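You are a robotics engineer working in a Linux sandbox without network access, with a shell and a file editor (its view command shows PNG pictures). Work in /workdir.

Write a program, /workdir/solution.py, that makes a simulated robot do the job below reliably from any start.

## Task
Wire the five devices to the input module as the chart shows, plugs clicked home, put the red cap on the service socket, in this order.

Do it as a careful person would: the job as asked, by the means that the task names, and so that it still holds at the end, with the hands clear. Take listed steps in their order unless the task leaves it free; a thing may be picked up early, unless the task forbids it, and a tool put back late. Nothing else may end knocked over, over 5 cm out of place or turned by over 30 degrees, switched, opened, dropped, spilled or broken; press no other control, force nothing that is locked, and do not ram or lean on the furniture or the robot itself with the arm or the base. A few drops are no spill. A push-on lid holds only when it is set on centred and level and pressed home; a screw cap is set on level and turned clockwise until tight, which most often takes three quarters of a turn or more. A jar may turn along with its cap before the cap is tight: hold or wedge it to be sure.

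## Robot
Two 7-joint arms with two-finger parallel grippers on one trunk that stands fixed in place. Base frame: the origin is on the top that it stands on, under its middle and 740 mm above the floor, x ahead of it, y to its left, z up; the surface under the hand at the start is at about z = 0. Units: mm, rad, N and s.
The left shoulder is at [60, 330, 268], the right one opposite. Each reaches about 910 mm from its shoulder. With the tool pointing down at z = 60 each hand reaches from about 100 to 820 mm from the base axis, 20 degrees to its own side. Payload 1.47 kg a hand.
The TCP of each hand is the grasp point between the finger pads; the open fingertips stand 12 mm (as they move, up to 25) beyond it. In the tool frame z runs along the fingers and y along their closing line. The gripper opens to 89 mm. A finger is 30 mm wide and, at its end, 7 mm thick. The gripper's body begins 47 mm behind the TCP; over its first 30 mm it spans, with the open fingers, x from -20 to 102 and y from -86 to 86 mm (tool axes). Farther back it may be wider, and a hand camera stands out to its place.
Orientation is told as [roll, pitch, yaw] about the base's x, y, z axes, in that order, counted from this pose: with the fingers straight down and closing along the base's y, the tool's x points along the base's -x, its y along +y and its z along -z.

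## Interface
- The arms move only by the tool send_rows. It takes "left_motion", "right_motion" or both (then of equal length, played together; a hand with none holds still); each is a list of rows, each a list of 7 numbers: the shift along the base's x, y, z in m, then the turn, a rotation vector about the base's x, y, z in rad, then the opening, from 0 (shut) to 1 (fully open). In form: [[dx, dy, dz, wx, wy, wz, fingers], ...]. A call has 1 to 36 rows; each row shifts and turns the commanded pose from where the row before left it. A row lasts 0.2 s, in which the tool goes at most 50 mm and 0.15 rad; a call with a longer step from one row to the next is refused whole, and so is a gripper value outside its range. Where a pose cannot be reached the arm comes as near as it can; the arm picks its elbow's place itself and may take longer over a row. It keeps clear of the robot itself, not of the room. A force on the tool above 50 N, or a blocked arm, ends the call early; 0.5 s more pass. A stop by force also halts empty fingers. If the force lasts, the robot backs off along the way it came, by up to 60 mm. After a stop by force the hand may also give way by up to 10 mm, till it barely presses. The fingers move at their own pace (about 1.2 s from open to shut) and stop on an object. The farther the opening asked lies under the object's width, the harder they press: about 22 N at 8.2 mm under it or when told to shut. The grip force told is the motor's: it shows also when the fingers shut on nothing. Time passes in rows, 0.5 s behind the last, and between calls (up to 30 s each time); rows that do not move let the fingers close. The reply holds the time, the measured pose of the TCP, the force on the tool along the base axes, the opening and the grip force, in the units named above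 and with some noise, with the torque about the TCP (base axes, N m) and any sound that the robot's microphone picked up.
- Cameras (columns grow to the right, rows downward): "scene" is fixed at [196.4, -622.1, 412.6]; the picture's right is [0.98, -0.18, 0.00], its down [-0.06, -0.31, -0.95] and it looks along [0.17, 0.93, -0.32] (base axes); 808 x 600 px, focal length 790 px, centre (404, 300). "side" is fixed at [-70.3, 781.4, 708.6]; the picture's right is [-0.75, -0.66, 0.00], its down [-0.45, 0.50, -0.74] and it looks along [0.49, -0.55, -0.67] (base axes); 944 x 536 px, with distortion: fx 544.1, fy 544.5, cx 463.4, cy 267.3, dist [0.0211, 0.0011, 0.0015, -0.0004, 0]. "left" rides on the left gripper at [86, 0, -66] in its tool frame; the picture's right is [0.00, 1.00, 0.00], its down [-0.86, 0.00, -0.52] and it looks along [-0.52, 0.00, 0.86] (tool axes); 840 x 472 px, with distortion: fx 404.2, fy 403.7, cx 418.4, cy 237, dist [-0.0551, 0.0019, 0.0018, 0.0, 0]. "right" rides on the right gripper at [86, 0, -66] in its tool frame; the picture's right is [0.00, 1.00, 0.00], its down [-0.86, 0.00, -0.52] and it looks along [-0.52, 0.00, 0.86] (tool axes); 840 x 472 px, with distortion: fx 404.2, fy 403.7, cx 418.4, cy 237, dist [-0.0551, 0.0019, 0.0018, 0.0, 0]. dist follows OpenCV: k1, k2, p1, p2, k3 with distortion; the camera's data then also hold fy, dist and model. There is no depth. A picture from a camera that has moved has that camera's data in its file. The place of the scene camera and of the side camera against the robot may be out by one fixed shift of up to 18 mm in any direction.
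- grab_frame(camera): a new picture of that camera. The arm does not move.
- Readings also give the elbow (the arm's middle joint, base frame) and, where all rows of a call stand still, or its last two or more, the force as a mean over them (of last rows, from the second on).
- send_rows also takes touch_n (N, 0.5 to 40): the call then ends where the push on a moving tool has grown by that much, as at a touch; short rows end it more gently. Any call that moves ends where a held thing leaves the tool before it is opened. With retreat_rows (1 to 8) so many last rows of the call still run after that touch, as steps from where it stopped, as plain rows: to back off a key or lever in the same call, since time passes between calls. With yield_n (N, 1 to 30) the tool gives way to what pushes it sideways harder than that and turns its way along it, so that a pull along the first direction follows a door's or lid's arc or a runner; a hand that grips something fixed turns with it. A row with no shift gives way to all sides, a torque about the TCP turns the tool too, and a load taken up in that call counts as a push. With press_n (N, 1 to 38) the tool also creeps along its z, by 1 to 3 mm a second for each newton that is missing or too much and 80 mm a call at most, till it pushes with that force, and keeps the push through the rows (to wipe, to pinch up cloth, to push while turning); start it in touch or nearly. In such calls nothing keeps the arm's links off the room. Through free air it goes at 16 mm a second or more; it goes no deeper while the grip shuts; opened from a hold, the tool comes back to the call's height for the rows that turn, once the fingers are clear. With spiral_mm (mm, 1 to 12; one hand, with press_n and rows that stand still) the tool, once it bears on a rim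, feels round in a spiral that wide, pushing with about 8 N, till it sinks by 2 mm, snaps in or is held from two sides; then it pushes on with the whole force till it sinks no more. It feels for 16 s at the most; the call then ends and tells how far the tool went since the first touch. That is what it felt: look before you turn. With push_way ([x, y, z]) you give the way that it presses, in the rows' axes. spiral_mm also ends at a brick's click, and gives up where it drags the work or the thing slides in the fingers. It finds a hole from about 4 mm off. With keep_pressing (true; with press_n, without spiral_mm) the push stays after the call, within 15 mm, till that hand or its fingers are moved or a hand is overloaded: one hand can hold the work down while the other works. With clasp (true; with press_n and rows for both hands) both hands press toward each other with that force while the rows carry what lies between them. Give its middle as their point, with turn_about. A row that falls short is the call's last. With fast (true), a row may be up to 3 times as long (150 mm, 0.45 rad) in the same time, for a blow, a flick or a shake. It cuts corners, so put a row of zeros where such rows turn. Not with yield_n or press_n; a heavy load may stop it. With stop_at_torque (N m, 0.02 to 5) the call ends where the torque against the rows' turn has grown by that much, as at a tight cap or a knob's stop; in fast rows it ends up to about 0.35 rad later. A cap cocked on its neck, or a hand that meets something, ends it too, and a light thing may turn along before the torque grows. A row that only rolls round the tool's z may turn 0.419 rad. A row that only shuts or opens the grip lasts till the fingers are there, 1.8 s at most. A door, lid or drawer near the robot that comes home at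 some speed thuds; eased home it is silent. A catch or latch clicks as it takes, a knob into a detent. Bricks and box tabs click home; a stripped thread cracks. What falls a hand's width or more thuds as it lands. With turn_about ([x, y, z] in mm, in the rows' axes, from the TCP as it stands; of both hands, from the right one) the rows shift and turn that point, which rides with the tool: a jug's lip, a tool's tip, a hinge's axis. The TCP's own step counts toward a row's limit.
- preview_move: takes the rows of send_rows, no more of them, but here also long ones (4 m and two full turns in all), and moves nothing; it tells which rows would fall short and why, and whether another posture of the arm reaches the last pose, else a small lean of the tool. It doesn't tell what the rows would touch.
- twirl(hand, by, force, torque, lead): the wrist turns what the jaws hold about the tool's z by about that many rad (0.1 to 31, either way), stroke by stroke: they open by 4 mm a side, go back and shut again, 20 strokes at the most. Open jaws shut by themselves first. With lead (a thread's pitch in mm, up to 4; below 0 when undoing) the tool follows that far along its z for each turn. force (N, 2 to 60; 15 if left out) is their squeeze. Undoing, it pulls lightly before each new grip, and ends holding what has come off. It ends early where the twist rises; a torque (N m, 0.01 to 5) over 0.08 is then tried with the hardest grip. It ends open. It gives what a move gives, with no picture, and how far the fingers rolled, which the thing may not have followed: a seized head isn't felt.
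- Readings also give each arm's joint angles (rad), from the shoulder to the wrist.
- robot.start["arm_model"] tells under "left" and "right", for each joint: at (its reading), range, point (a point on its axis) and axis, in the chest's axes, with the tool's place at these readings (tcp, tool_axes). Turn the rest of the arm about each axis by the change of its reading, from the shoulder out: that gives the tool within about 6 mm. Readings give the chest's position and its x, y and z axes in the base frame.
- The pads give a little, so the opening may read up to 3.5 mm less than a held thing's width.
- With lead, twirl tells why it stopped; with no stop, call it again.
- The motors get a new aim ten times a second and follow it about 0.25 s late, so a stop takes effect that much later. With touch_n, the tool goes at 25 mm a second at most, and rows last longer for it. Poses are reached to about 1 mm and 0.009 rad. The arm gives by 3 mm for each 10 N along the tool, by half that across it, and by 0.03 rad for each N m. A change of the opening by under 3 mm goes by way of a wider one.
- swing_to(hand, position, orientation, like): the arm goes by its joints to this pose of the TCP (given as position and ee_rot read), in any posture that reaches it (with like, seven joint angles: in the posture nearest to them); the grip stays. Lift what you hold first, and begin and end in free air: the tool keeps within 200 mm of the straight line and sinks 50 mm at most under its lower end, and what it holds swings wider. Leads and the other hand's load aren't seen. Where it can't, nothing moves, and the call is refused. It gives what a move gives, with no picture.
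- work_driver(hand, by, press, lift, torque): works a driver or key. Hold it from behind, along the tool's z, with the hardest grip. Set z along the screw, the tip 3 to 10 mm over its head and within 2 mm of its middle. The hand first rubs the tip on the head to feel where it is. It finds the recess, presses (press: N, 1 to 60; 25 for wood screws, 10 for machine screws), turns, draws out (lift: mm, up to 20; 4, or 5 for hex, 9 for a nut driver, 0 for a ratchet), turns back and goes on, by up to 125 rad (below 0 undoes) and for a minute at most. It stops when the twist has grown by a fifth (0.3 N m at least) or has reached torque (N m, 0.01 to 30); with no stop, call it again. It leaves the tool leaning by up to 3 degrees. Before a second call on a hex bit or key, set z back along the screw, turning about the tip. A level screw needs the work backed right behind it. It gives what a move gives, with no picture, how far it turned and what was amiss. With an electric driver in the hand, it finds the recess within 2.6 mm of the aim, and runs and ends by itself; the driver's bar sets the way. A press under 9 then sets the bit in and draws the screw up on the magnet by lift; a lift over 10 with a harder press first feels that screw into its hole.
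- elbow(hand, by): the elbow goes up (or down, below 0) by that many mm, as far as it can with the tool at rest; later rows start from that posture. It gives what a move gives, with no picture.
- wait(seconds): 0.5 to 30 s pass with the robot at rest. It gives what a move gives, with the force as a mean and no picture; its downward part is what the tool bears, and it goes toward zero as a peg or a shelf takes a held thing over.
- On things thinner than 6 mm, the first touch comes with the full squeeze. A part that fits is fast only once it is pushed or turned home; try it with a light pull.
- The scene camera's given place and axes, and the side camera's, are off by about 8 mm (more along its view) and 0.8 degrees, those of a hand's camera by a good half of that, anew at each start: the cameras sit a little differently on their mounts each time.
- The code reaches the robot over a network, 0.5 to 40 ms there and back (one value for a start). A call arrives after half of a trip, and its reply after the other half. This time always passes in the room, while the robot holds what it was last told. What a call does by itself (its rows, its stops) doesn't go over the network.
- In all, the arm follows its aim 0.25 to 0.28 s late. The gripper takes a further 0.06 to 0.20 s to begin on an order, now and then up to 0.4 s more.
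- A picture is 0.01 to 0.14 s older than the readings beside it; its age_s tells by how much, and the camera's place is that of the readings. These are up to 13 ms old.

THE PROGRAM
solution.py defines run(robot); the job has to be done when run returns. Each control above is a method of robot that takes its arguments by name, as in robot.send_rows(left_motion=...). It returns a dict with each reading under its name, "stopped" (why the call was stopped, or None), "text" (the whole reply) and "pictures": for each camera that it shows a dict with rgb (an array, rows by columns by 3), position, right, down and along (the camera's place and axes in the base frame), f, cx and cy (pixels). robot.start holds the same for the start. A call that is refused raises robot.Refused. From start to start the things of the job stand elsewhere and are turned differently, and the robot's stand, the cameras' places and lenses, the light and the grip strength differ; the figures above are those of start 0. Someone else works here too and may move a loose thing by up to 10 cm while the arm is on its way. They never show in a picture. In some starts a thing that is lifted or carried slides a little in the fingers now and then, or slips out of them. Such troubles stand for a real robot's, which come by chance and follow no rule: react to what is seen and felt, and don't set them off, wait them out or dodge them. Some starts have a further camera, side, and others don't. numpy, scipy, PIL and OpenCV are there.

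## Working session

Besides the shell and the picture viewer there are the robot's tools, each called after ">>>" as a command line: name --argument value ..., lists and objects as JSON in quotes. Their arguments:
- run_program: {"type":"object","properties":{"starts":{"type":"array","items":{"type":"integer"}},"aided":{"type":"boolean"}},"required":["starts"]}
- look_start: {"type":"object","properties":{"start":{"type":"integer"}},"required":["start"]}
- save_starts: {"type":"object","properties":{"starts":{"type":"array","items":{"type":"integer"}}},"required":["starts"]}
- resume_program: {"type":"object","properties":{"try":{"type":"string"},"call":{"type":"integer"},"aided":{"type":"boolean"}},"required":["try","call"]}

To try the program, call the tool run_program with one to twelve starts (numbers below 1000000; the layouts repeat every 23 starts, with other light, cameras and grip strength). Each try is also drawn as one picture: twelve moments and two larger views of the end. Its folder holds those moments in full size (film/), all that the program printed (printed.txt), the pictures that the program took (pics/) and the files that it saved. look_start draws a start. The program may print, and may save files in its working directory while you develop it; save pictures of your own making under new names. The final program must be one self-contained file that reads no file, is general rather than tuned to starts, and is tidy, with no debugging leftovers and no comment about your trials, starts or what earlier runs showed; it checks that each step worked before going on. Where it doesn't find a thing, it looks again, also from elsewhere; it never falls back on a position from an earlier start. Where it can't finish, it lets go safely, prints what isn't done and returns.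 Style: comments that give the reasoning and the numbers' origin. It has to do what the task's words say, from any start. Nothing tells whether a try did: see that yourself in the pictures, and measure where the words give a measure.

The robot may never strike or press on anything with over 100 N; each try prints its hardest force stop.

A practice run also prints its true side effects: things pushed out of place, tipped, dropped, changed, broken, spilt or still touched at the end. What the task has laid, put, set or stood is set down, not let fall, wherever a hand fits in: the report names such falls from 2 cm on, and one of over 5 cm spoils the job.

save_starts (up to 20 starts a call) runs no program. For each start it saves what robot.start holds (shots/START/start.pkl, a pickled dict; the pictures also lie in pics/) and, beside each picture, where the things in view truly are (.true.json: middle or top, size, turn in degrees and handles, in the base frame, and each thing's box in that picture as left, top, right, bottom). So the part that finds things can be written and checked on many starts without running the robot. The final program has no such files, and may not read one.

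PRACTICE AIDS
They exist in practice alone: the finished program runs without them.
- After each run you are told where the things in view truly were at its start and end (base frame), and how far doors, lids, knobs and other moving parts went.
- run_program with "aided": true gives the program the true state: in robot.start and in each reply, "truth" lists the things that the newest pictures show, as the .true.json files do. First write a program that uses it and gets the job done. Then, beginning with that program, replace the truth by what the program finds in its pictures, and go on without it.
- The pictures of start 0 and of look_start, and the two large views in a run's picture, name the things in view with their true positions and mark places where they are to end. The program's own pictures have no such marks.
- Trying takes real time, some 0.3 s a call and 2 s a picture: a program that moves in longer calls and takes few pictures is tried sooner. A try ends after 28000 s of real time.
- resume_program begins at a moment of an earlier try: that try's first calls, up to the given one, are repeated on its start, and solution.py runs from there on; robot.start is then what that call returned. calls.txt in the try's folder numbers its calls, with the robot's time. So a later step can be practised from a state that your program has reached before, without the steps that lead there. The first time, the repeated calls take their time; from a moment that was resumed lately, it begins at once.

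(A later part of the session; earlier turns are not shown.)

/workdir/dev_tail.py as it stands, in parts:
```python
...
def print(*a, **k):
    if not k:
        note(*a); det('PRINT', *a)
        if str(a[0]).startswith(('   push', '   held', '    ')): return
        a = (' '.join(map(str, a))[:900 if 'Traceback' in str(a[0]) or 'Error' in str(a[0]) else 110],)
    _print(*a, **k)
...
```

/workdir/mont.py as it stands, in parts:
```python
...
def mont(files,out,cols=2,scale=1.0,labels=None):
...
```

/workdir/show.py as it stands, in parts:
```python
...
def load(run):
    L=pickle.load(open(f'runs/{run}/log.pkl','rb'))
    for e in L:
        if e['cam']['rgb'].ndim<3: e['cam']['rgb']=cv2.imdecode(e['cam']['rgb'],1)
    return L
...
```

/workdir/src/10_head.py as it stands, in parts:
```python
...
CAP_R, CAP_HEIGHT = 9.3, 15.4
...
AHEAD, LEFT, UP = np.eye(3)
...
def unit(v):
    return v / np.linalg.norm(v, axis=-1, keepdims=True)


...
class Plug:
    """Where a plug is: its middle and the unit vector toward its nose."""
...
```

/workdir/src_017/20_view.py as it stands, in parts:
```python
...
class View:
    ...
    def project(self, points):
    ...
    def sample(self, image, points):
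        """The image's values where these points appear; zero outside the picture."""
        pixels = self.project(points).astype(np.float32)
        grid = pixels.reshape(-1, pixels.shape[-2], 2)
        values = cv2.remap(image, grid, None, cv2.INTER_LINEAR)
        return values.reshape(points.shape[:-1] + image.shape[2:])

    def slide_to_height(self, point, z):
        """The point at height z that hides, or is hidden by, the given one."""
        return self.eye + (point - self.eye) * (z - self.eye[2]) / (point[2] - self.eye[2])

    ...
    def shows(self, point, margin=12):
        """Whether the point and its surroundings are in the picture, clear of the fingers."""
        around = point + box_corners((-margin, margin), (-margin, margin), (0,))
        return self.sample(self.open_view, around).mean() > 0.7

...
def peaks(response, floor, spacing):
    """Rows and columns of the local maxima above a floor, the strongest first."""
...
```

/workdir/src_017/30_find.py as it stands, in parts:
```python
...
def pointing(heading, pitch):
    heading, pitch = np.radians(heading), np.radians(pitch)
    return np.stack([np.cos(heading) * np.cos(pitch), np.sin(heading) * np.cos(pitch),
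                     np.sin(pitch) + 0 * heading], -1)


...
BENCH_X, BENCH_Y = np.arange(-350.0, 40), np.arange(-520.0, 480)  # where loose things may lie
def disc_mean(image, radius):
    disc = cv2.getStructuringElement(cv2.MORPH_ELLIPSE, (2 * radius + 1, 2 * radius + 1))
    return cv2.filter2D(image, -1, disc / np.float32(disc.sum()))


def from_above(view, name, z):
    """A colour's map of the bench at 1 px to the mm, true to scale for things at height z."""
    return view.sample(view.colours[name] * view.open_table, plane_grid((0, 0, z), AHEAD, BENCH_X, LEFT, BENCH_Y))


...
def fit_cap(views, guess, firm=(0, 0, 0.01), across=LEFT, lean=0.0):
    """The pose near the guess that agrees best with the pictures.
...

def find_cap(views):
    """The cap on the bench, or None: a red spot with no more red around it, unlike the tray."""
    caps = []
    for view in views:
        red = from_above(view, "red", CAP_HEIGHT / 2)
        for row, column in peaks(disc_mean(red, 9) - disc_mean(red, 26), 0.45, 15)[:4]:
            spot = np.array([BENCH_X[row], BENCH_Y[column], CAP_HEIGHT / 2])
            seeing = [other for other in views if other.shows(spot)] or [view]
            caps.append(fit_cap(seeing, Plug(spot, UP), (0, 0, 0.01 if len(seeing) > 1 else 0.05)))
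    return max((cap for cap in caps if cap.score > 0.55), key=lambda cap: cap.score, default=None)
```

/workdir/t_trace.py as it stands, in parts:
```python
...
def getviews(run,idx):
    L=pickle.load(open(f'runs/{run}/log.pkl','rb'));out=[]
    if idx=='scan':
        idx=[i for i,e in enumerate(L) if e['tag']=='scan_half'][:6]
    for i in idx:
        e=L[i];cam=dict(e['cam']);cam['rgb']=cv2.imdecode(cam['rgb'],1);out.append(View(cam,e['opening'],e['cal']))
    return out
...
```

```bash
cd /workdir && cat dev_tail.py build.sh det.sh t_trace.py show.py exp4.py ed.py; ls; ls runs | tail -30
```

```text
# ======== development only ========
import pickle, time, traceback
np.set_printoptions(precision=1, suppress=True, linewidth=200)
T0 = time.time(); SUM = []; LOG = []; CTX = ['start']; DET = open('detail.txt', 'w')
def det(*a): print(*a, file=DET, flush=True)
def note(*a): SUM.append(' '.join(map(str, a)))
_print = print
def print(*a, **k):
    if not k:
        note(*a); det('PRINT', *a)
        if str(a[0]).startswith(('   push', '   held', '    ')): return
        a = (' '.join(map(str, a))[:900 if 'Traceback' in str(a[0]) or 'Error' in str(a[0]) else 110],)
    _print(*a, **k)
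def _wrap(cls, name, after):
    f = getattr(cls, name)
    def g(self, *a, **k):
        try: r = f(self, *a, **k)
        except Exception as e:
            after(self, a, k, e); raise
        after(self, a, k, r); return r
    setattr(cls, name, g)
def _ctx(cls, name, show=lambda s, *a, **k: ''):
    f = getattr(cls, name)
    def g(self, *a, **k):
        CTX.append(name); t = show(self, *a, **k); det('>>', name, t)
        if t: SUM.append(t)
        try: return f(self, *a, **k)
        finally: CTX.pop()
    setattr(cls, name, g)
def _look(self):
    o = self.robot.grab_frame(camera=self.name); c = o['pictures'][self.name]
    LOG.append(dict(hand=self.name, cam={**c, 'rgb': cv2.imencode('.png', c['rgb'])[1]}, opening=float(self.reading('opening')), cal=self.calibration.copy(),
                    tag=CTX[-1], truth=o.get('truth', []), p=self.pose.tcp, R=self.pose.axes))
    det('   pic', len(LOG) - 1, CTX[-1])
    return View(c, float(self.reading('opening')), self.calibration)
Hand.look = _look
def _moved(s, a, k, r):
    ex = [l.replace('the force on the tool changed by as much as was asked', 'TOUCH').split('; the commanded')[0][:150] for l in s.reply['text'].split('\n') if not l.startswith(('left_', 'right_', 'clock', 'chest', 'left joints', 'right joints', 'stops so far', 'hardest press'))]
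    det('  ', s.name[0], s.reply['clock'], s.pose.tcp, 'e', s.pose.tcp - a[-1].tcp if a else '', 'f', s.reading('wrist_force'), 'o', s.reading('opening'), {q: k[q] for q in k if q.endswith(('_n', '_mm'))} or '', ex or '')
    if any('heard' in l and 'snap' not in l or 'leant' in l for l in ex): note('   ', s.reply['clock'], CTX[-1], [l for l in ex if 'heard' in l or 'leant' in l])
    if s.reading('elbow')[2] < 330: note('    elbow low', s.reading('elbow'), CTX[-1], s.pose.tcp)
_wrap(Hand, 'move', _moved)
_wrap(Hand, 'reaches', lambda s, a, k, r: r is True or det('   unreachable', s.name, s.posture, a[1 % len(a)].tcp, a[-1].tcp))
_wrap(Hand, 'calibrate', lambda s, a, k, r: det('cal', s.name, s.calibration))
P = lambda p: f"({p.centre[0]:.0f},{p.centre[1]:.0f},{p.centre[2]:.0f} h{p.heading:.0f} p{p.pitch:.0f} s{p.score:.2f})"
_wrap(Job, 'update', lambda s, a, k, r: det('   loose', {l[:3]: ' '.join(map(P, v)) for l, v in s.loose.items() if v}))
_wrap(Job, 'take_stock', lambda s, a, k, r: note('stock', sum(map(len, s.loose.values())), [(l[:3], round(p.centre[1]), {k[:3]: round(v) for k, v in p.covers.items()}) for l in s.loose for p in s.loose[l] if p.covers], s.cap and P(s.cap)))
_wrap(Job, 'choose_move', lambda s, a, k, r: det('   choice', r if isinstance(r, Exception) else (r[0], P(r[1]), r[2])))
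for n in ('put_down', 'plug_in', 'recover', 'check_wiring', 'pick_cap', 'set_cap_aside', 'put_cap_on', 'scan_half', 'look_over', 'bring_arm'): _ctx(Job, n)
_ctx(Job, 'lay_down', lambda s, so, g, p: f'   lay {P(p)}'); _ctx(Hand, 'calibrate'); _ctx(Job, 'check_cap', lambda s, c: f'clicked {c}')
_wrap(Hand, 'take_posture', lambda s, a, k, r: det('   posture', s.name, a, s.reply['clock'], s.reading('joint angles').round(2).tolist()))
_wrap(Job, 'push_home', lambda s, a, k, r: r is True or print('   push', CTX[-1], 'no snap', s.hand.pose.tcp))
_wrap(Job, 'draw_out', lambda s, a, k, r: r is False or note('   DRAW worth', round(a[3], 1), '->', P(a[1]), r if r is not True else ''))
_ctx(Job, 'draw_out')
_ctx(Job, 'carry_out', lambda s, so, p, g, v: f"{s.hand.reply['clock']:.0f}s #{len(LOG)} {s.hand.name[0]}{s.hand.posture[0]} {LEAD_OF[so]} {so} {P(p)} {'STAGE' if g == STAGED else ''}{'HOOKED' * p.hooked} {' '.join(k[:3] + str(round(d)) for k, d in p.covers.items())}")
_ctx(Job, 'pick', lambda s, l, p, g, v: '' if g.cost < 1.5 and g.pluggable else f"   cost {g.cost:.1f} gap {g.gap} {P(g.grip)}")
def _fn(name, after):
    f = globals()[name]
    def g(*a, **k):
        r = f(*a, **k); after(a, r); return r
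    globals()[name] = g
def _held(a, r):
    d = r.at(NOSE) - a[2].at(NOSE); t = f"   held {P(r)} nose moved {d}"; det(t)
    if np.abs(d).max() > 2.5: print(t)
_fn('fit_held_plug', _held)
_fn('seating', lambda a, r: r is not None and det('   seating', a[2], r))
_fn('fit_cap', lambda a, r: det('   fit_cap', len(a[0]), r.centre, round(r.pitch), round(r.score, 2), 'moved', r.centre - a[1].centre))
_run = run
def run(robot):
    t = time.process_time()
    try: _run(robot)
    except Exception: print(traceback.format_exc()[-900:])
    finally:
        pickle.dump(LOG, open('log.pkl', 'wb')); open('sum.txt', 'w').write('\n'.join(SUM) + '\n'); print('cpu', round(time.process_time() - t), 'MB', __import__('resource').getrusage(0).ru_maxrss // 1024, 'min', round((time.time() - T0) / 60))
#!/bin/sh
cd /workdir; cat src/*.py > solution.py
[ "$1" = final ] || cat dev_tail.py >> solution.py
python3 -m py_compile solution.py
#!/bin/sh
# det.sh RUN FROMTIME NLINES
awk "/carry_out $2s/{p=1} p" runs/$1/detail.txt | grep -v -e '^   loose' -e '^   seating' -e '^>> look_over' -e '^>> bring' -e 'pic.*look_over' -e 'scan_half' -e 'o 8[89]\.[0-9]  $' | sed -e 's/stopped in row/row/; s/ (left hand)//; s/ (right hand)//; s/{.touch_n.: /T/' | cut -c1-170 | head -$3
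import sys,pickle,glob,re,time,numpy as np,cv2
from mont import mont
exec(''.join(open(f).read() for f in sorted(glob.glob('src/*.py'))))
def getviews(run,idx):
    L=pickle.load(open(f'runs/{run}/log.pkl','rb'));out=[]
    if idx=='scan':
        idx=[i for i,e in enumerate(L) if e['tag']=='scan_half'][:6]
    for i in idx:
        e=L[i];cam=dict(e['cam']);cam['rgb']=cv2.imdecode(cam['rgb'],1);out.append(View(cam,e['opening'],e['cal']))
    return out
if __name__=='__main__':
  ims=[];labs=[]
  for a in sys.argv[1:]:
    run,sel=a.split(':');idx='scan' if sel=='scan' else [int(x) for x in sel.split(',')]
    V=getviews(run,idx);show=V[0] if sel!='scan' else V[0];im=show.rgb[...,::-1].astype(np.uint8).copy();t=0
    for lead in CHART:
        for p in [p for p in find_plugs(V,lead) if p.score>.45 and p.centre[0]<-8 and p.centre[2]<35][:2]:
            t0=time.time();c=trace_cable(V,lead,p);cov=find_covers(V,lead,p,c);t+=time.time()-t0
            for q in show.project(c): cv2.circle(im,(int(q[0]),int(q[1])),1,(255,255,255),-1)
            q=show.project(p.at(NOSE+12));cv2.putText(im,' '.join(f'{k[:3]}{v:.0f}' for k,v in cov.items()),(int(q[0])-20,int(q[1])),0,.55,(0,255,255),2)
    ims.append(im);labs.append(f'{a} {t:.1f}s')
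  mont(ims,'v/a.png',3,.75,labs)
import sys,pickle,cv2
from mont import mont
def load(run):
    L=pickle.load(open(f'runs/{run}/log.pkl','rb'))
    for e in L:
        if e['cam']['rgb'].ndim<3: e['cam']['rgb']=cv2.imdecode(e['cam']['rgb'],1)
    return L
if __name__=='__main__':
    L=load(sys.argv[1]);sel=sys.argv[2].split(',');cols=int(sys.argv[3]);sc=float(sys.argv[4])
    def ok(i,e):
        for s in sel:
            if s==e['tag'] or s==str(i):return True
            if '-' in s and s[0].isdigit():
                a,b=s.split('-')
                if int(a)<=i<=int(b):return True
    I=[i for i,e in enumerate(L) if ok(i,e)]
    mont([L[i]['cam']['rgb'][...,::-1].copy() for i in I],sys.argv[5] if len(sys.argv)>5 else 'v/a.png',cols,sc,[f"{i} {L[i]['tag']} {L[i]['hand']}" for i in I])


def run(robot):
    job = Job(robot); h = job.hands['left']; h.calibration[6:10] = (429.7, .4, .2, .135)
    job.hands['right'].park(); h.take_posture('inward')
    def show(t): _print(t, h.pose.tcp, 'elbow', h.reading('elbow'), h.reading('joint angles').round(2).tolist(), [l[:90] for l in h.reply['text'].split('\n') if 'leant' in l])
    h.travel(aim(-130, 169, 175, -18)); h.travel(aim(-130, 98, 175, -18)); show('look')
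    R = np.array([[-0.9135177795373607, 0.3741725854117596, 0.15962500679846356], [0.36949718484602256, 0.9273459982422961, -0.05917119176477124], [-0.170167849078474, 0.004927054929526317, -0.9854027741333627]])
    g = Pose(np.array([-209.6, 140.7, 27.5]), R)
    grip = g.to_tool(Plug(np.array([-200, 137, 7.]), pointing(-22, 0)))
    h.travel(g.moved(52 * UP), gap=0); show('hover')
    h.move(Pose(np.array([-234.7, 151.6, 50]), R)); show('back')
    _, roll, _ = plugging_pose(grip, 'RIDEAU', {'CAPTEUR'}); _print('roll', roll)
    way = carrying_way(grip, Pose(np.array([-234.7, 151.6, 29.5]), R), backed_off('RIDEAU', 22), roll)
    h.move(way[0]); show('up')
    a, b = way[0], way[1]
    try:
        for s in np.linspace(.15, 1, 8):
            h.move(Pose(a.tcp + s * (b.tcp - a.tcp), Rotation.from_rotvec(s * Rotation.from_matrix(b.axes @ a.axes.T).as_rotvec()).as_matrix() @ a.axes), step=25, settle=0); show(round(s, 2))
            if 'leant' in h.reply['text']: break
    except Trouble as t: show(str(t)[:60])
    for c in ('side', 'scene'): robot.grab_frame(camera=c)
    _print(robot.start['arm_model']['left'])
def sub(f,a,b):
    f='src/'+f;s=open(f).read();assert s.count(a)==1,(f,s.count(a),a);open(f,'w').write(s.replace(a,b))
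def between(f,a,b,new):
    f='src/'+f;s=open(f).read();i=s.index(a);j=s.index(b,i);open(f,'w').write(s[:i]+new+s[j:])
__pycache__
aided.py
ba0.py
build.sh
cal006.pkl
chk.py
col.py
det.sh
dev_tail.py
e1.py
e2.py
ed.py
exp1.py
exp2.py
exp3.py
exp4.py
held.pkl
kin.py
lib0.py
m2.py
mont.py
pics
pp.py
runs
shots
show.py
solution.py
src
src_011
src_017
start0
t_cal.py
t_cap.py
t_clear.py
t_cov.py
t_dry.py
t_h.py
t_h2.py
t_held.py
t_held0.py
t_map.py
t_mem.py
t_plan.py
t_plug.py
t_plug2.py
t_prof.py
t_rec.py
t_st.py
t_trace.py
t_wr.py
v
010_start0
011_start10
011_start12
011_start13
011_start15
011_start17
011_start4
012_start15
013_start1
013_start10
015_start10
017_start1
017_start12
017_start13
017_start15
017_start16
017_start17
017_start19
017_start8
018_start0
018_start11
018_start14
018_start15
018_start18
018_start2
018_start3
018_start5
018_start6
018_start7
018_start9
```

```bash
cd /workdir && ls shots | head -50; cat runs/018_start9/sum.txt | head -60; echo ----; cat runs/018_start6/sum.txt | head -40; echo ---; cat runs/018_start18/sum.txt | head -50
```

```text
0
1
10
11
12
13
14
15
16
17
18
19
2
20
21
22
3
4
5
6
7
8
9
stock 10 [] (-121,-324,8 h0 p90 s0.55)
Setback: the fingers missed the cap.
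Setback: the fingers missed the cap.
Setback: the fingers missed the cap.
124s #26 ri blue PORTE (-53,-398,8 h6 p-2 s0.98)  
157s #30 ri black CAMERA (-135,-197,7 h-6 p-0 s0.87)  
190s #34 ri orange VOYANT (-48,-63,8 h1 p-1 s0.94)  
224s #38 ri black X4 (-121,-111,7 h36 p-0 s0.91)  ora46
259s #42 li orange X2 (-52,18,8 h38 p-2 s0.97)  
291s #46 li purple X3 (-98,88,7 h-5 p-2 s0.98)  
320s #50 li yellow X1 (-62,243,9 h-5 p-1 s0.98)  
362s #56 lo yellow RIDEAU (-58,322,8 h37 p-1 s0.95)  
396s #60 li purple CAPTEUR (-88,172,8 h31 p-2 s0.99)  yel45
424s #64 ri blue X5 (-53,-306,8 h-17 p-2 s0.97)  
   cost 3.2 gap 25.0 (-13,-0,28 h180 p26 s0.00)
   lay (-80,-100,8 h0 p0 s0.00)
452s #67 ri blue X5 (-90,-90,11 h38 p-13 s0.97)  
    516.7 put_cap_on ['heard: pop, pop']
   push put_cap_on no snap [ 28.3  -3.7 122.4]
   push put_cap_on no snap [ 27.2  -4.8 122.4]
   push put_cap_on no snap [ 24.3   5.6 122.3]
Setback: the cap does not go on.
Setback: the cap is no longer where it was.
The plug in PORTE is not quite home.
The plug in X5 is not quite home.
stock 2 [] (-89,-3,8 h0 p90 s0.56)
Setback: the fingers missed the cap.
Setback: the fingers missed the cap.
Setback: the fingers missed the cap.
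   push put_cap_on no snap [ 27.6  -2.1 126.8]
   push put_cap_on no snap [ 24.6   7.2 126.8]
   push put_cap_on no snap [ 25.9   0.8 126.4]
Setback: the cap does not go on.
Not done: the blue plug in X5, the blue plug in PORTE, the cap on the service socket.
----
stock 10 [] (-149,-420,8 h0 p90 s0.93)
Setback: the fingers missed the cap.
Setback: the cap is no longer where it was.
94s #22 ri blue PORTE (-50,-376,8 h25 p-0 s0.99)  
Setback: something is in the fingers' way to the blue plug.
116s #25 ri black CAMERA (-84,-222,7 h4 p-1 s0.96)  
Setback: something is in the fingers' way to the black plug.
138s #28 li purple CAPTEUR (-52,63,8 h-6 p-2 s0.97)  
170s #32 li yellow X1 (-68,235,8 h26 p-2 s0.98)  
   cost 2.0 gap 20.0 (-14,0,20 h180 p10 s0.00)
209s #36 li orange X2 (-85,15,8 h-18 p-3 s0.98)  
242s #40 li orange VOYANT (-100,-79,8 h-24 p-3 s0.97)  
276s #44 li purple X3 (-62,-22,8 h-41 p-4 s0.99)  ora36
310s #48 li black X4 (-91,-135,8 h4 p-2 s0.93)  ora9
346s #52 ri blue X5 (-93,-301,9 h28 p-2 s0.98)  
392s #56 li yellow RIDEAU (-106,312,7 h45 p-1 s0.96)  
422s #60 ri black CAMERA (-81,-225,8 h-28 p-2 s0.95)  blu96
   cost 0.5 gap 25.0 (8,-0,17 h180 p10 s0.00)
   lay (-80,-270,8 h0 p0 s0.00)
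447s #63 ri black CAMERA (-79,-269,8 h-41 p-2 s0.96)  blu126
478s #67 ri blue PORTE (-66,-345,7 h-49 p-1 s1.00)  
stock 0 [] None
stock 0 [] None
stock 0 [] None
Setback: the cap is nowhere to be seen.
stock 0 [] None
stock 0 [] None
stock 0 [] None
Setback: the cap is nowhere to be seen.
stock 0 [] None
stock 0 [] None
stock 0 [] None
Setback: the cap is nowhere to be seen.
stock 0 [] None
stock 0 [] None
stock 0 [] None
Setback: the cap is nowhere to be seen.
stock 0 [] None
stock 0 [] None
stock 0 [] None
---
stock 10 [('ora', 17, {'pur': 160}), ('bla', -114, {'ora': 114})] (5,-407,8 h0 p90 s0.91)
78s #18 ri blue PORTE (-48,-344,8 h5 p-1 s0.98)  
113s #22 ri orange X2 (-111,17,8 h10 p-3 s0.99)  
148s #26 ri purple X3 (-128,-28,8 h-2 p-2 s0.98)  
190s #30 ri orange VOYANT (-82,-80,7 h-27 p-1 s0.97)  pur59
   held (-52,-192,44 h0 p7 s0.90) nose moved [-0.2  0.9  3.5]
223s #34 ri black X4 (-99,-114,7 h-5 p-1 s0.92)  ora25
256s #38 li purple CAPTEUR (-121,92,7 h32 p-1 s0.97)  
288s #42 li yellow X1 (-142,189,8 h32 p-2 s0.96)  
332s #46 li yellow RIDEAU (-185,264,7 h60 p-1 s0.96)  
   cost 3.4 gap 25.0 (-5,-0,21 h-180 p-24 s0.00)
   lay (-80,290,8 h0 p0 s0.00)
360s #49 li yellow RIDEAU (-80,291,7 h34 p-1 s0.95)  
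389s #53 ri blue X5 (-57,-255,8 h5 p-1 s0.98)  
420s #57 ri black CAMERA (-102,-204,7 h-28 p-1 s0.93)  blu22
Setback: something is in the fingers' way to the cap.
Setback: stopped in row 7 (right hand): the force on the tool passed its limit at 50 N (the readings are from after the stop); the commanded pose is now the measured one.
Setback: stopped in row 7 (right hand): the force on the tool passed its limit at 50 N (the readings are from after the stop); the commanded pose is now the measured one.
Setback: something is in the fingers' way to the cap.
Setback: something is in the fingers' way to the cap.
Setback: something is in the fingers' way to the cap.
Not done: the cap on the service socket.
```

```bash
cd /workdir && cat t_cap.py mont.py; ls shots/9 shots/9/pics; python3 -c "
import json
d=json.load(open('shots/9/pics/000_scene.true.json'))
print(json.dumps(d)[:2500])"
```

```text
import solution as S, numpy as np
from solution import *
from show import load
np.set_printoptions(precision=1, suppress=True, linewidth=200)
def V(e): return View(e['cam'], e['opening'], e['cal'])
for run,g in (('009_start1',(-17,-444,7)),('009_start4',(-95,-312,7))):
    L=load(run)
    for name,idx,guess in (('table',(7,8,9),g),('table',(7,8),g),('table',(9,),g),('on',(13,),(22,0,93)),('held',(10,),None),('held',(11,),None),('held',(12,),None)):
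        vs=[V(L[i]) for i in idx]
        out=[]
        if guess is None: guess=L[idx[0]]['p']-(0,0,19.5)
        for R,H in ((9.3,15),(9.3,15.5)):
            S.CAP_R,S.CAP_HEIGHT=R,H
            m=lambda c,p: np.mean([cap_match(v,c,np.tile(UP,(len(c),1)),p) for v in vs],0)
            c=climb(m,guess,(3,2,3),14)
            out.append((round(float(m(c[None],0.6)[0]),2),c-(L[idx[0]]['p'] if name=='held' else 0)))
        print(run,name,idx,out, vs[0].tcp-L[idx[0]]['p'])
import sys,cv2,numpy as np
def mont(files,out,cols=2,scale=1.0,labels=None):
    ims=[cv2.imread(f) if isinstance(f,str) else f for f in files]
    ims=[cv2.resize(i,None,fx=scale,fy=scale,interpolation=cv2.INTER_AREA if scale<1 else cv2.INTER_CUBIC) for i in ims]
    h=max(i.shape[0] for i in ims);w=max(i.shape[1] for i in ims)
    rows=(len(ims)+cols-1)//cols
    M=np.zeros((rows*h,cols*w,3),np.uint8)
    for k,i in enumerate(ims):
        r,c=divmod(k,cols)
        M[r*h:r*h+i.shape[0],c*w:c*w+i.shape[1]]=i
        t=labels[k] if labels else (files[k][-28:] if isinstance(files[k],str) else str(k))
        cv2.putText(M,str(t),(c*w+4,r*h+16),0,0.5,(0,255,255),1,cv2.LINE_AA)
    cv2.imwrite(out,M)
if __name__=='__main__':
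    mont(sys.argv[4:],sys.argv[1],int(sys.argv[2]),float(sys.argv[3]))
shots/9:
pics
start.pkl

shots/9/pics:
000_left.json
000_left.png
000_left.true.json
000_right.json
000_right.png
000_right.true.json
000_scene.json
000_scene.png
000_scene.true.json
000_side.json
000_side.png
000_side.true.json
{"time_s": 0.0, "things": [{"name": "yellow lead", "centre": [255.0, 398.0, 3.0], "corners": [[341.0, 345.0, 8.0], [349.0, 433.0, 8.0], [200.0, 433.0, 2.0], [188.0, 376.0, 2.0]], "top_z": 8.0, "box": [285, 479, 509, 563]}, {"name": "yellow plug", "centre": [376.0, 431.0, 8.0], "size": [16.0, 16.0, 57.0], "yaw": -95.0, "tilt": 90, "foot_top_z": [0.0, 16.0], "box": [212, 526, 288, 550]}, {"name": "yellow plug", "centre": [367.0, 343.0, 8.0], "size": [16.0, 16.0, 57.0], "yaw": -95.0, "tilt": 90, "foot_top_z": [0.0, 16.0], "box": [252, 469, 318, 489]}, {"name": "orange lead", "centre": [265.0, 79.0, 3.0], "corners": [[200.0, 51.0, 2.0], [356.0, 37.0, 8.0], [355.0, 125.0, 8.0], [206.0, 109.0, 2.0]], "top_z": 8.0, "box": [336, 355, 477, 391]}, {"name": "orange plug", "centre": [381.0, 125.0, 8.0], "size": [16.0, 16.0, 57.0], "yaw": -89.0, "tilt": 90, "foot_top_z": [0.0, 16.0], "box": [287, 376, 337, 390]}, {"name": "orange plug", "centre": [382.0, 37.0, 8.0], "size": [16.0, 16.0, 57.0], "yaw": -89.0, "tilt": 90, "foot_top_z": [0.0, 16.0], "box": [300, 350, 345, 363]}, {"name": "purple lead", "centre": [219.0, 241.0, 3.0], "corners": [[305.0, 190.0, 8.0], [313.0, 278.0, 8.0], [163.0, 276.0, 2.0], [152.0, 219.0, 2.0]], "top_z": 8.0, "box": [358, 406, 532, 460]}, {"name": "purple plug", "centre": [339.0, 275.0, 8.0], "size": [16.0, 16.0, 57.0], "yaw": -95.0, "tilt": 90, "foot_top_z": [0.0, 16.0], "box": [299, 435, 359, 453]}, {"name": "purple plug", "centre": [331.0, 188.0, 8.0], "size":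 [16.0, 16.0, 57.0], "yaw": -95.0, "tilt": 90, "foot_top_z": [0.0, 16.0], "box": [321, 398, 375, 414]}, {"name": "black lead", "centre": [183.0, -41.0, 3.0], "corners": [[268.0, -94.0, 8.0], [278.0, -7.0, 8.0], [127.0, -2.0, 2.0], [117.0, -60.0, 2.0]], "top_z": 8.0, "box": [408, 325, 535, 356]}, {"name": "black plug", "centre": [304.0, -10.0, 8.0], "size": [16.0, 16.0, 57.0], "yaw": -96.0, "tilt": 90, "foot_top_z": [0.0, 16.0], "box": [365, 339, 408, 351]}, {"name": "black plug", "centre": [294.0, -97.0, 8.0], "size": [16.0, 16.0, 57.0], "yaw": -96.0, "tilt": 90, "foot_top_z": [0.0, 16.0], "box": [378, 319, 418, 331]}, {"name": "blue lead", "centre": [262.0, -255.0, 3.0], "corners": [[200.0, -281.0, 2.0], [351.0, -301.0, 8.0], [353.0, -208.0, 8.0], [198.0, -226.0, 2.0]], "top_z": 8.0, "box": [366, 287, 470, 309]}, {"name": "blue plug", "centre": [379.0, -208.0, 8.0], "size": [16.0, 16.0, 57.0], "yaw": -91.0, "tilt": 90, "foot_top_z": [0.0, 16.0], "box": [331, 298, 367, 308]}, {"name
```

```bash
cd /workdir && cat > t_capall.py <<'E'
import cv2,json,numpy as np,glob,pickle
from mont import mont
ims=[];labs=[]
for s in range(23):
    best=None
    for cam in ('right','scene','side'):
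        f=f'shots/{s}/pics/000_{cam}.png'
        im=cv2.imread(f)
        if im is None: continue
        hsv=cv2.cvtColor(cv2.GaussianBlur(im,(0,0),.7),cv2.COLOR_BGR2HSV)
        m=(((hsv[...,0]<6)|(hsv[...,0]>174))&(hsv[...,1]>150)&(hsv[...,2]>40)).astype(np.uint8)
        n,lab,st,ce=cv2.connectedComponentsWithStats(m)
        for k in range(1,n):
            x,y,w,h,a=st[k]
            if 80<a<1800 and .6<w/h<1.6 and a>.55*w*h:
                if best is None or a>best[0]: best=(a,cam,ce[k],im)
    if best is None: ims.append(np.zeros((100,100,3),np.uint8));labs.append(f'{s} none');continue
    a,cam,c,im=best
    ims.append(cv2.getRectSubPix(im,(100,100),tuple(map(float,c))));labs.append(f'{s} {cam}')
mont(ims,'v/a.png',6,2,labs)
E
python3 t_capall.py
```

```text
(no output)
```

View /workdir/v/a.png

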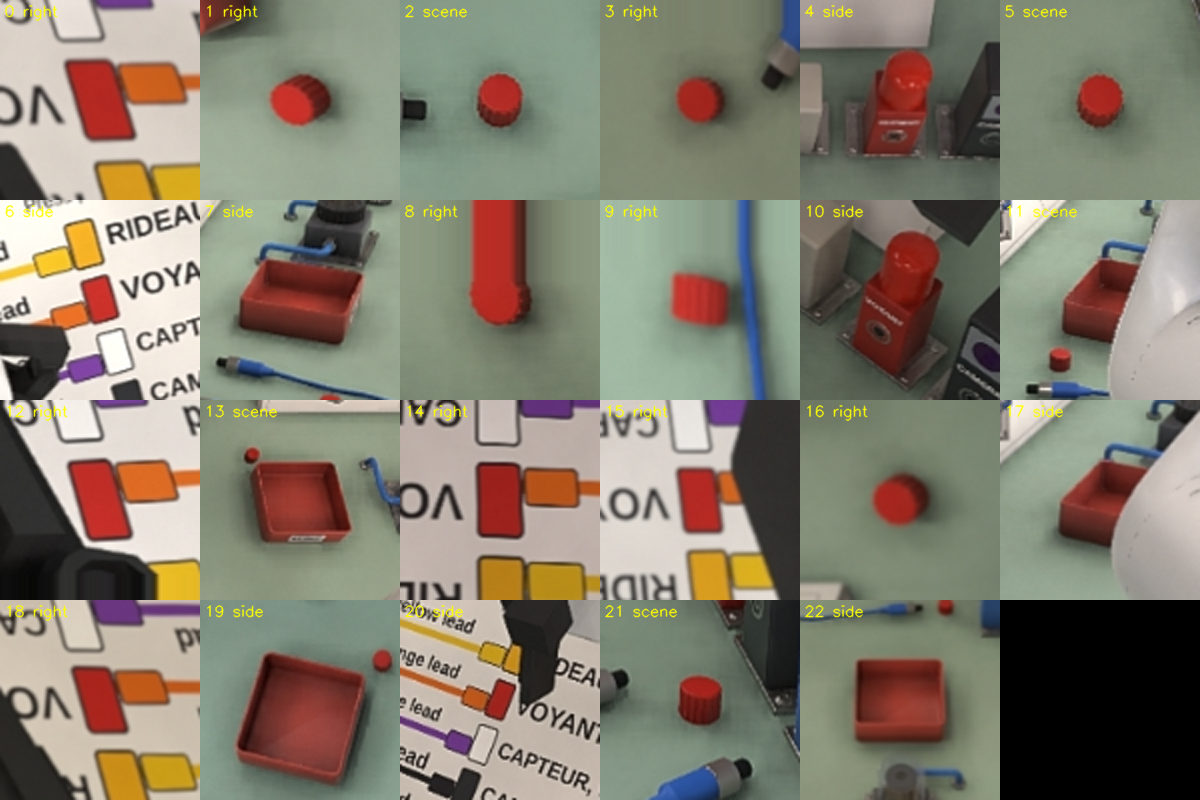

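```bash
cd /workdir && cat > t_c2.py <<'E'
from t_trace import *
L=pickle.load(open('runs/018_start9/log.pkl','rb'))
idx=[i for i,e in enumerate(L) if e['tag'] in('pick_cap','put_cap_on','set_cap_aside') or 12<i<26]
print([(i,L[i]['tag']) for i in idx])
ims=[];labs=[]
for i in idx[:24]:
    v=getviews('018_start9',[i])[0]
    q=v.project(np.array([-120.,-324,9]) if L[i]['tag']!='put_cap_on' else v.tcp+v.tool_axes[:,2]*18)
    ims.append(cv2.getRectSubPix(v.rgb[...,::-1].astype(np.uint8).copy(),(100,100),tuple(map(float,q))));labs.append(f"{i} {v.eye.round()}")
mont(ims,'v/a.png',6,2,labs)
import json
for s in range(23):
    Y={0:250,4:0,7:0,10:0,12:0,18:0,21:0,8:250,11:250,17:250,20:250,13:150,14:200}.get(s,100)
    seen={}
    for cam in ('scene','side','right','left'):
        try: d=json.load(open(f'shots/{s}/pics/000_{cam}.true.json'))
        except: continue
        for t in d['things']:
            if 'lead' in t['name'] or 'plug' in t['name']: continue
            c=t.get('centre') or t.get('top')
            if c: seen[t['name']]=(round(c[0]-430),round(c[1]-Y),c[2],t.get('size'),t.get('yaw'))
    print(s,{k:v for k,v in seen.items() if any(w in k for w in ('tray','bin','box','cap'))} if s else seen)
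import pickle
st=pickle.load(open('shots/0/start.pkl','rb'));print([j['range'] for j in st['arm_model']['right']['joints']] if 'joints' in st['arm_model']['right'] else st['arm_model']['right'])
E
python3 t_c2.py
```

```text
[(13, 'scan_half'), (14, 'scan_half'), (15, 'look_over'), (16, 'look_over'), (17, 'pick_cap'), (18, 'look_over'), (19, 'look_over'), (20, 'pick_cap'), (21, 'look_over'), (22, 'look_over'), (23, 'pick_cap'), (24, 'look_over'), (25, 'look_over'), (77, 'pick_cap'), (78, 'put_cap_on'), (79, 'put_cap_on'), (80, 'put_cap_on'), (91, 'pick_cap'), (94, 'pick_cap'), (97, 'pick_cap'), (100, 'pick_cap'), (101, 'put_cap_on'), (102, 'put_cap_on'), (103, 'put_cap_on')]
0 {'service socket': (22, 0, 90.0, [12.0, 12.0, 10.0], -90.0)}
1 {}
2 {}
3 {}
4 {}
5 {}
6 {}
7 {}
8 {}
9 {}
10 {}
11 {}
12 {}
13 {}
14 {}
15 {}
16 {}
17 {}
18 {}
19 {}
20 {}
21 {}
22 {}
{'at': [0.35517, 0.25831, 0.36338, 1.38806, -0.09146, 1.5118, -2.42828], 'range': [[-3.05433, 3.05433], [-2.02458, 2.05949], [-3.05433, 3.05433], [-0.05236, 3.15905], [-3.05433, 3.05433], [-1.65806, 3.10669], [-3.05433, 3.05433]], 'point': [[60.0, -330.0, 0.0], [60.0, -330.0, 0.0], [130.2, -304.0, 283.3], [168.2, -270.0, 270.8], [434.8, -48.7, 327.6], [434.8, -48.7, 327.6], [492.4, 1.0, 230.6]], 'axis': [[0.0, 0.0, 1.0], [-0.3478, 0.9376, 0.0], [0.2395, 0.0888, 0.9668], [-0.6473, 0.7568, 0.0908], [0.7551, 0.6529, -0.059], [-0.6541, 0.7564, -0.0004], [0.0003, -0.0004, -1.0]], 'slides': [False, False, False, False, False, False, False], 'tcp': [492.4, 0.9, 80.8], 'tool_axes': [[-1.0, 0.0003, -0.0003], [0.0003, 1.0, -0.0004], [0.0003, -0.0004, -1.0]]}
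```

View /workdir/v/a.png

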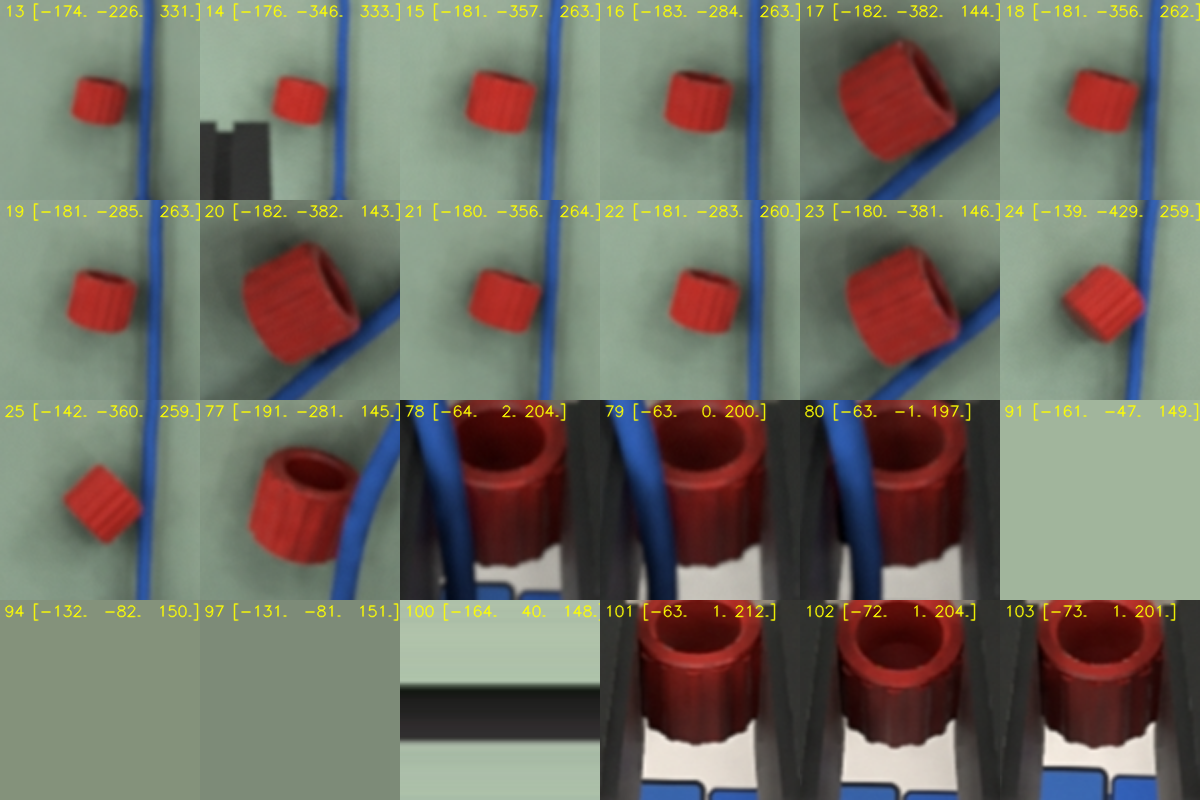

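```bash
cd /workdir && cp -r src src_018 && cat > e_cap.py <<'E'
from ed import *
f='src/30_find.py';s=open(f).read();i=s.index('def find_cap(views):')
s=s[:i]+'''def closed_end_up(views, cap):
    """The same cap with its axis toward the closed end; the open end shows a hollow darker than its rim."""
    view = max(views, key=lambda view: abs(unit(view.eye - cap.centre) @ cap.axis))
    near = cap.axis * np.sign((view.eye - cap.centre) @ cap.axis)
    first = unit(np.cross(near, (0.5, 0.5, 0.7)))
    angles = np.radians(np.arange(0, 360, 15))[:, None]
    around = np.cos(angles) * first + np.sin(angles) * np.cross(near, first)
    inside, rim = (np.median(view.sample(view.grey, cap.centre + CAP_HEIGHT / 2 * near + radius * around))
                   for radius in (4.5, 7.6))
    RATIO.append(round(float(inside / rim), 2))
    return Plug(cap.centre, near if inside > 0.85 * rim else -near, cap.score)
RATIO = []

def find_cap(views):
    """The cap on the bench, or None: a red spot with no more red around it, unlike the tray."""
    best = None
    for view in views:
        red = from_above(view, "red", CAP_HEIGHT / 2)
        for row, column in peaks(disc_mean(red, 9) - disc_mean(red, 26), 0.45, 15)[:4]:
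            spot = np.array([BENCH_X[row], BENCH_Y[column], CAP_HEIGHT / 2])
            seeing = [other for other in views if other.shows(spot)] or [view]
            firm = (0, 0, 0.01 if len(seeing) > 1 else 0.05)
            caps = [fit_cap(seeing, Plug(spot, UP), firm)]
            if caps[0].score < 0.85:  # it may lie on its side
                middle = view.slide_to_height(spot, CAP_R)
                caps += [fit_cap(seeing, Plug(middle, pointing(heading, 0)), firm, UP, 12) for heading in range(0, 180, 30)]
            cap = max(caps, key=lambda cap: cap.score + 0.03 * cap.axis[2])
            ALL.append([round(c.score, 2) for c in caps])
            if cap.score > (best.score if best else 0.55):
                best = closed_end_up(seeing, cap)
    return best
ALL = []
'''
open(f,'w').write(s)
E
python3 e_cap.py && cat > t_c3.py <<'E'
from t_trace import *
import os
np.set_printoptions(precision=1, suppress=True, linewidth=200)
for run in sys.argv[1:]:
    L=pickle.load(open(f'runs/{run}/log.pkl','rb'))
    groups=['scan']+[[i-2,i-1] for i,e in enumerate(L) if e['tag']=='pick_cap']+[[i-2,i-1,i] for i,e in enumerate(L) if e['tag']=='pick_cap' and run in('018_start9',)]
    out=[]
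    for g in groups:
        V=getviews(run,g);RATIO.clear();ALL.clear();t=time.time();c=find_cap(V)
        best=max(ALL,key=max,default=None)
        out.append(f"{g if g=='scan' else g[-1]}: {c and c.centre.round()} h{c and c.heading:.0f} p{c and c.pitch:.0f} s{c and c.score:.2f} r{RATIO[-1:]} {best if best and len(best)>1 else ''} n{len(ALL)} {time.time()-t:.1f}s" if c else f'{g} none {ALL}')
    print(run,' | '.join(out).replace('np.float32','').replace('np.float64',''))
E
python3 t_c3.py $(ls runs | grep -e ^017 -e ^018)
```

```text
017_start1 scan: [ -19. -444.    8.] h0 p90 s0.97 r[1.02]  n3 2.9s | 64: [ -19. -443.    7.] h0 p90 s0.94 r[1.0]  n4 2.4s
017_start12 scan: [-148. -321.    8.] h0 p90 s0.91 r[1.01]  n4 2.4s | 17: [-148. -321.    8.] h0 p90 s0.93 r[1.0]  n3 1.4s | 88: [ -24. -426.    8.] h0 p90 s0.95 r[1.01]  n2 0.7s
017_start13 scan: [ -27. -463.    8.] h0 p90 s0.90 r[1.01]  n4 3.0s | 64: [ -27. -463.    8.] h0 p90 s0.86 r[1.02]  n3 1.5s
017_start15 scan: [-184. -418.    8.] h0 p90 s0.88 r[1.02]  n4 3.0s
017_start16 scan: [  14. -452.    6.] h0 p90 s0.89 r[0.98]  n4 3.8s | 64: [  13. -451.    7.] h0 p90 s0.95 r[1.0]  n4 2.6s
017_start17 scan: [-210. -389.    8.] h0 p90 s0.89 r[0.99]  n4 3.2s | 16: [-210. -389.    9.] h0 p90 s0.97 r[0.99]  n3 1.3s | 69: [ -26. -424.    8.] h0 p90 s0.91 r[1.0]  n3 1.7s
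017_start19 scan: [ -45. -427.    8.] h0 p90 s0.97 r[1.02]  n4 3.1s | 69: [ -45. -427.    7.] h0 p90 s0.94 r[1.01]  n3 1.5s
017_start8 scan: [ -55. -289.    8.] h0 p90 s0.96 r[1.01]  n4 2.6s | 16: [ -55. -289.    9.] h0 p90 s0.96 r[1.01]  n2 0.8s | 73: [ -25. -426.    8.] h0 p90 s0.97 r[1.01]  n3 1.7s
018_start0 scan: [ -27. -426.    5.] h0 p90 s0.93 r[1.0]  n4 3.0s | 79: [ -29. -424.    8.] h0 p90 s0.92 r[1.02]  n2 0.8s
018_start11 scan: [ -79. -394.    7.] h0 p90 s0.92 r[1.01]  n4 3.1s | 16: [ -79. -394.    9.] h0 p90 s0.89 r[1.02]  n2 0.8s | 71: [ -26. -425.    8.] h0 p90 s0.94 r[1.0]  n4 2.3s
018_start14 scan: [ -94. -426.    8.] h0 p90 s0.94 r[1.01]  n5 3.6s | 64: [ -93. -425.    9.] h0 p90 s0.88 r[1.01]  n3 1.6s
018_start15 scan: [-184. -418.    7.] h0 p90 s0.90 r[1.01]  n4 3.2s | 16: [-184. -417.    9.] h0 p90 s0.99 r[1.01]  n4 2.0s | 99: [ -24. -425.    8.] h0 p90 s0.90 r[0.99]  n3 1.7s
018_start18 scan: [   5. -407.    8.] h0 p90 s0.91 r[1.0]  n2 2.0s | 66: [   5. -406.    8.] h0 p90 s0.97 r[1.01]  n2 0.8s | 73: [   4. -406.    8.] h0 p90 s0.98 r[1.01]  n2 0.8s | 76: [   5. -406.    7.] h0 p90 s0.97 r[1.01]  n2 0.8s | 79: [   5. -406.    8.] h0 p90 s0.96 r[1.03]  n2 0.8s
018_start2 scan: [ -91. -376.    8.] h0 p90 s0.93 r[1.01]  n2 2.2s | 16: [ -91. -376.    8.] h0 p90 s0.89 r[1.0]  n2 0.8s | 78: [ -25. -427.    8.] h0 p90 s0.93 r[1.0]  n4 2.6s
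018_start3 scan: [-105. -312.    8.] h0 p90 s0.89 r[1.01]  n6 4.0s | 16: [-105. -312.    8.] h0 p90 s0.91 r[1.0]  n2 0.8s | 67: [ -26. -427.    8.] h0 p90 s0.96 r[1.02]  n4 2.3s
018_start5 scan: [ -58. -366.    8.] h0 p90 s0.88 r[1.01]  n3 2.2s | 16: [ -58. -365.    8.] h0 p90 s0.88 r[1.0]  n2 0.8s | 72: [ -25. -425.    8.] h0 p90 s0.89 r[1.01]  n4 2.5s
018_start6 scan: [-149. -420.    8.] h0 p90 s0.93 r[1.0]  n5 3.9s | 16: [-149. -420.    8.] h0 p90 s0.92 r[1.01]  n4 2.0s
018_start7 scan: [-179. -319.    8.] h0 p90 s0.92 r[1.01]  n5 3.4s | 17: [-179. -319.   10.] h0 p90 s0.99 r[1.01]  n3 1.5s | 75: [ -24. -424.    8.] h0 p90 s0.93 r[1.0]  n2 0.8s
018_start9 scan: [-120. -324.    8.] h-9 p-0 s0.60 r[0.74] [(0.55), (0.55), (0.48), (0.48), (0.5), (0.55), (0.6)] n4 8.2s | 16: [-119. -324.    8.] h-11 p-0 s0.82 r[0.74] [(0.68), (0.82), (0.82), (0.5), (0.52), (0.51), (0.82)] n3 3.1s | 19: [-119. -323.    8.] h-14 p-0 s0.84 r[0.73] [(0.69), (0.83), (0.84), (0.55), (0.52), (0.84), (0.84)] n3 3.0s | 22: [-119. -322.    7.] h-15 p-0 s0.85 r[0.76] [(0.66), (0.84), (0.58), (0.58), (0.61), (0.84), (0.85)] n3 3.2s | 76: [-118. -323.    7.] h-45 p-0 s0.66 r[0.69] [(0.61), (0.45), (0.48), (0.53), (0.47), (0.66), (0.65)] n3 3.2s | 90: [-88.  -4.   8.] h-3 p-0 s0.89 r[0.83] [(0.74), (0.88), (0.89), (0.65), (0.65), (0.65), (0.89)] n2 2.2s | 93: [-88.  -7.   7.] h2 p0 s0.88 r[0.77] [(0.72), (0.88), (0.88), (0.57), (0.6), (0.52), (0.88)] n2 2.3s | 96: [-89.  -7.   8.] h1 p0 s0.89 r[0.77] [(0.75), (0.89), (0.89), (0.53), (0.57), (0.58), (0.89)] n2 2.3s | 99: [-89.  -3.   9.] h-31 p-0 s0.84 r[0.75] [(0.67), (0.84), (0.53), (0.54), (0.55), (0.84), (0.84)] n2 2.1s | 17: [-119. -324.    8.] h-11 p0 s0.84 r[0.63] [(0.66), (0.84), (0.84), (0.67), (0.67), (0.67), (0.83)] n5 5.9s | 20: [-119. -323.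    9.] h-15 p-0 s0.84 r[0.64] [(0.67), (0.84), (0.84), (0.69), (0.68), (0.84), (0.84)] n5 5.6s | 23: [-119. -322.    8.] h-18 p0 s0.84 r[0.8] [(0.66), (0.84), (0.66), (0.68), (0.67), (0.84), (0.84)] n5 5.8s | 77: [-118. -324.    8.] h-45 p-0 s0.71 r[0.46] [(0.68), (0.7), (0.61), (0.58), (0.68), (0.69), (0.71)] n4 5.2s | 91: [-89.  -4.   9.] h1 p0 s0.92 r[0.56] [(0.78), (0.92), (0.92), (0.73), (0.74), (0.72), (0.92)] n3 4.4s | 94: [-88.  -7.   8.] h2 p0 s0.87 r[0.74] [(0.69), (0.87), (0.87), (0.67), (0.67), (0.67), (0.87)] n3 4.2s | 97: [-89.  -7.   9.] h0 p0 s0.87 r[0.68] [(0.7), (0.87), (0.87), (0.7), (0.67), (0.67), (0.86)] n3 4.1s | 100: [-89.  -3.   9.] h-31 p-0 s0.87 r[0.55] [(0.76), (0.87), (0.67), (0.67), (0.66), (0.87), (0.87)] n3 3.8s
```

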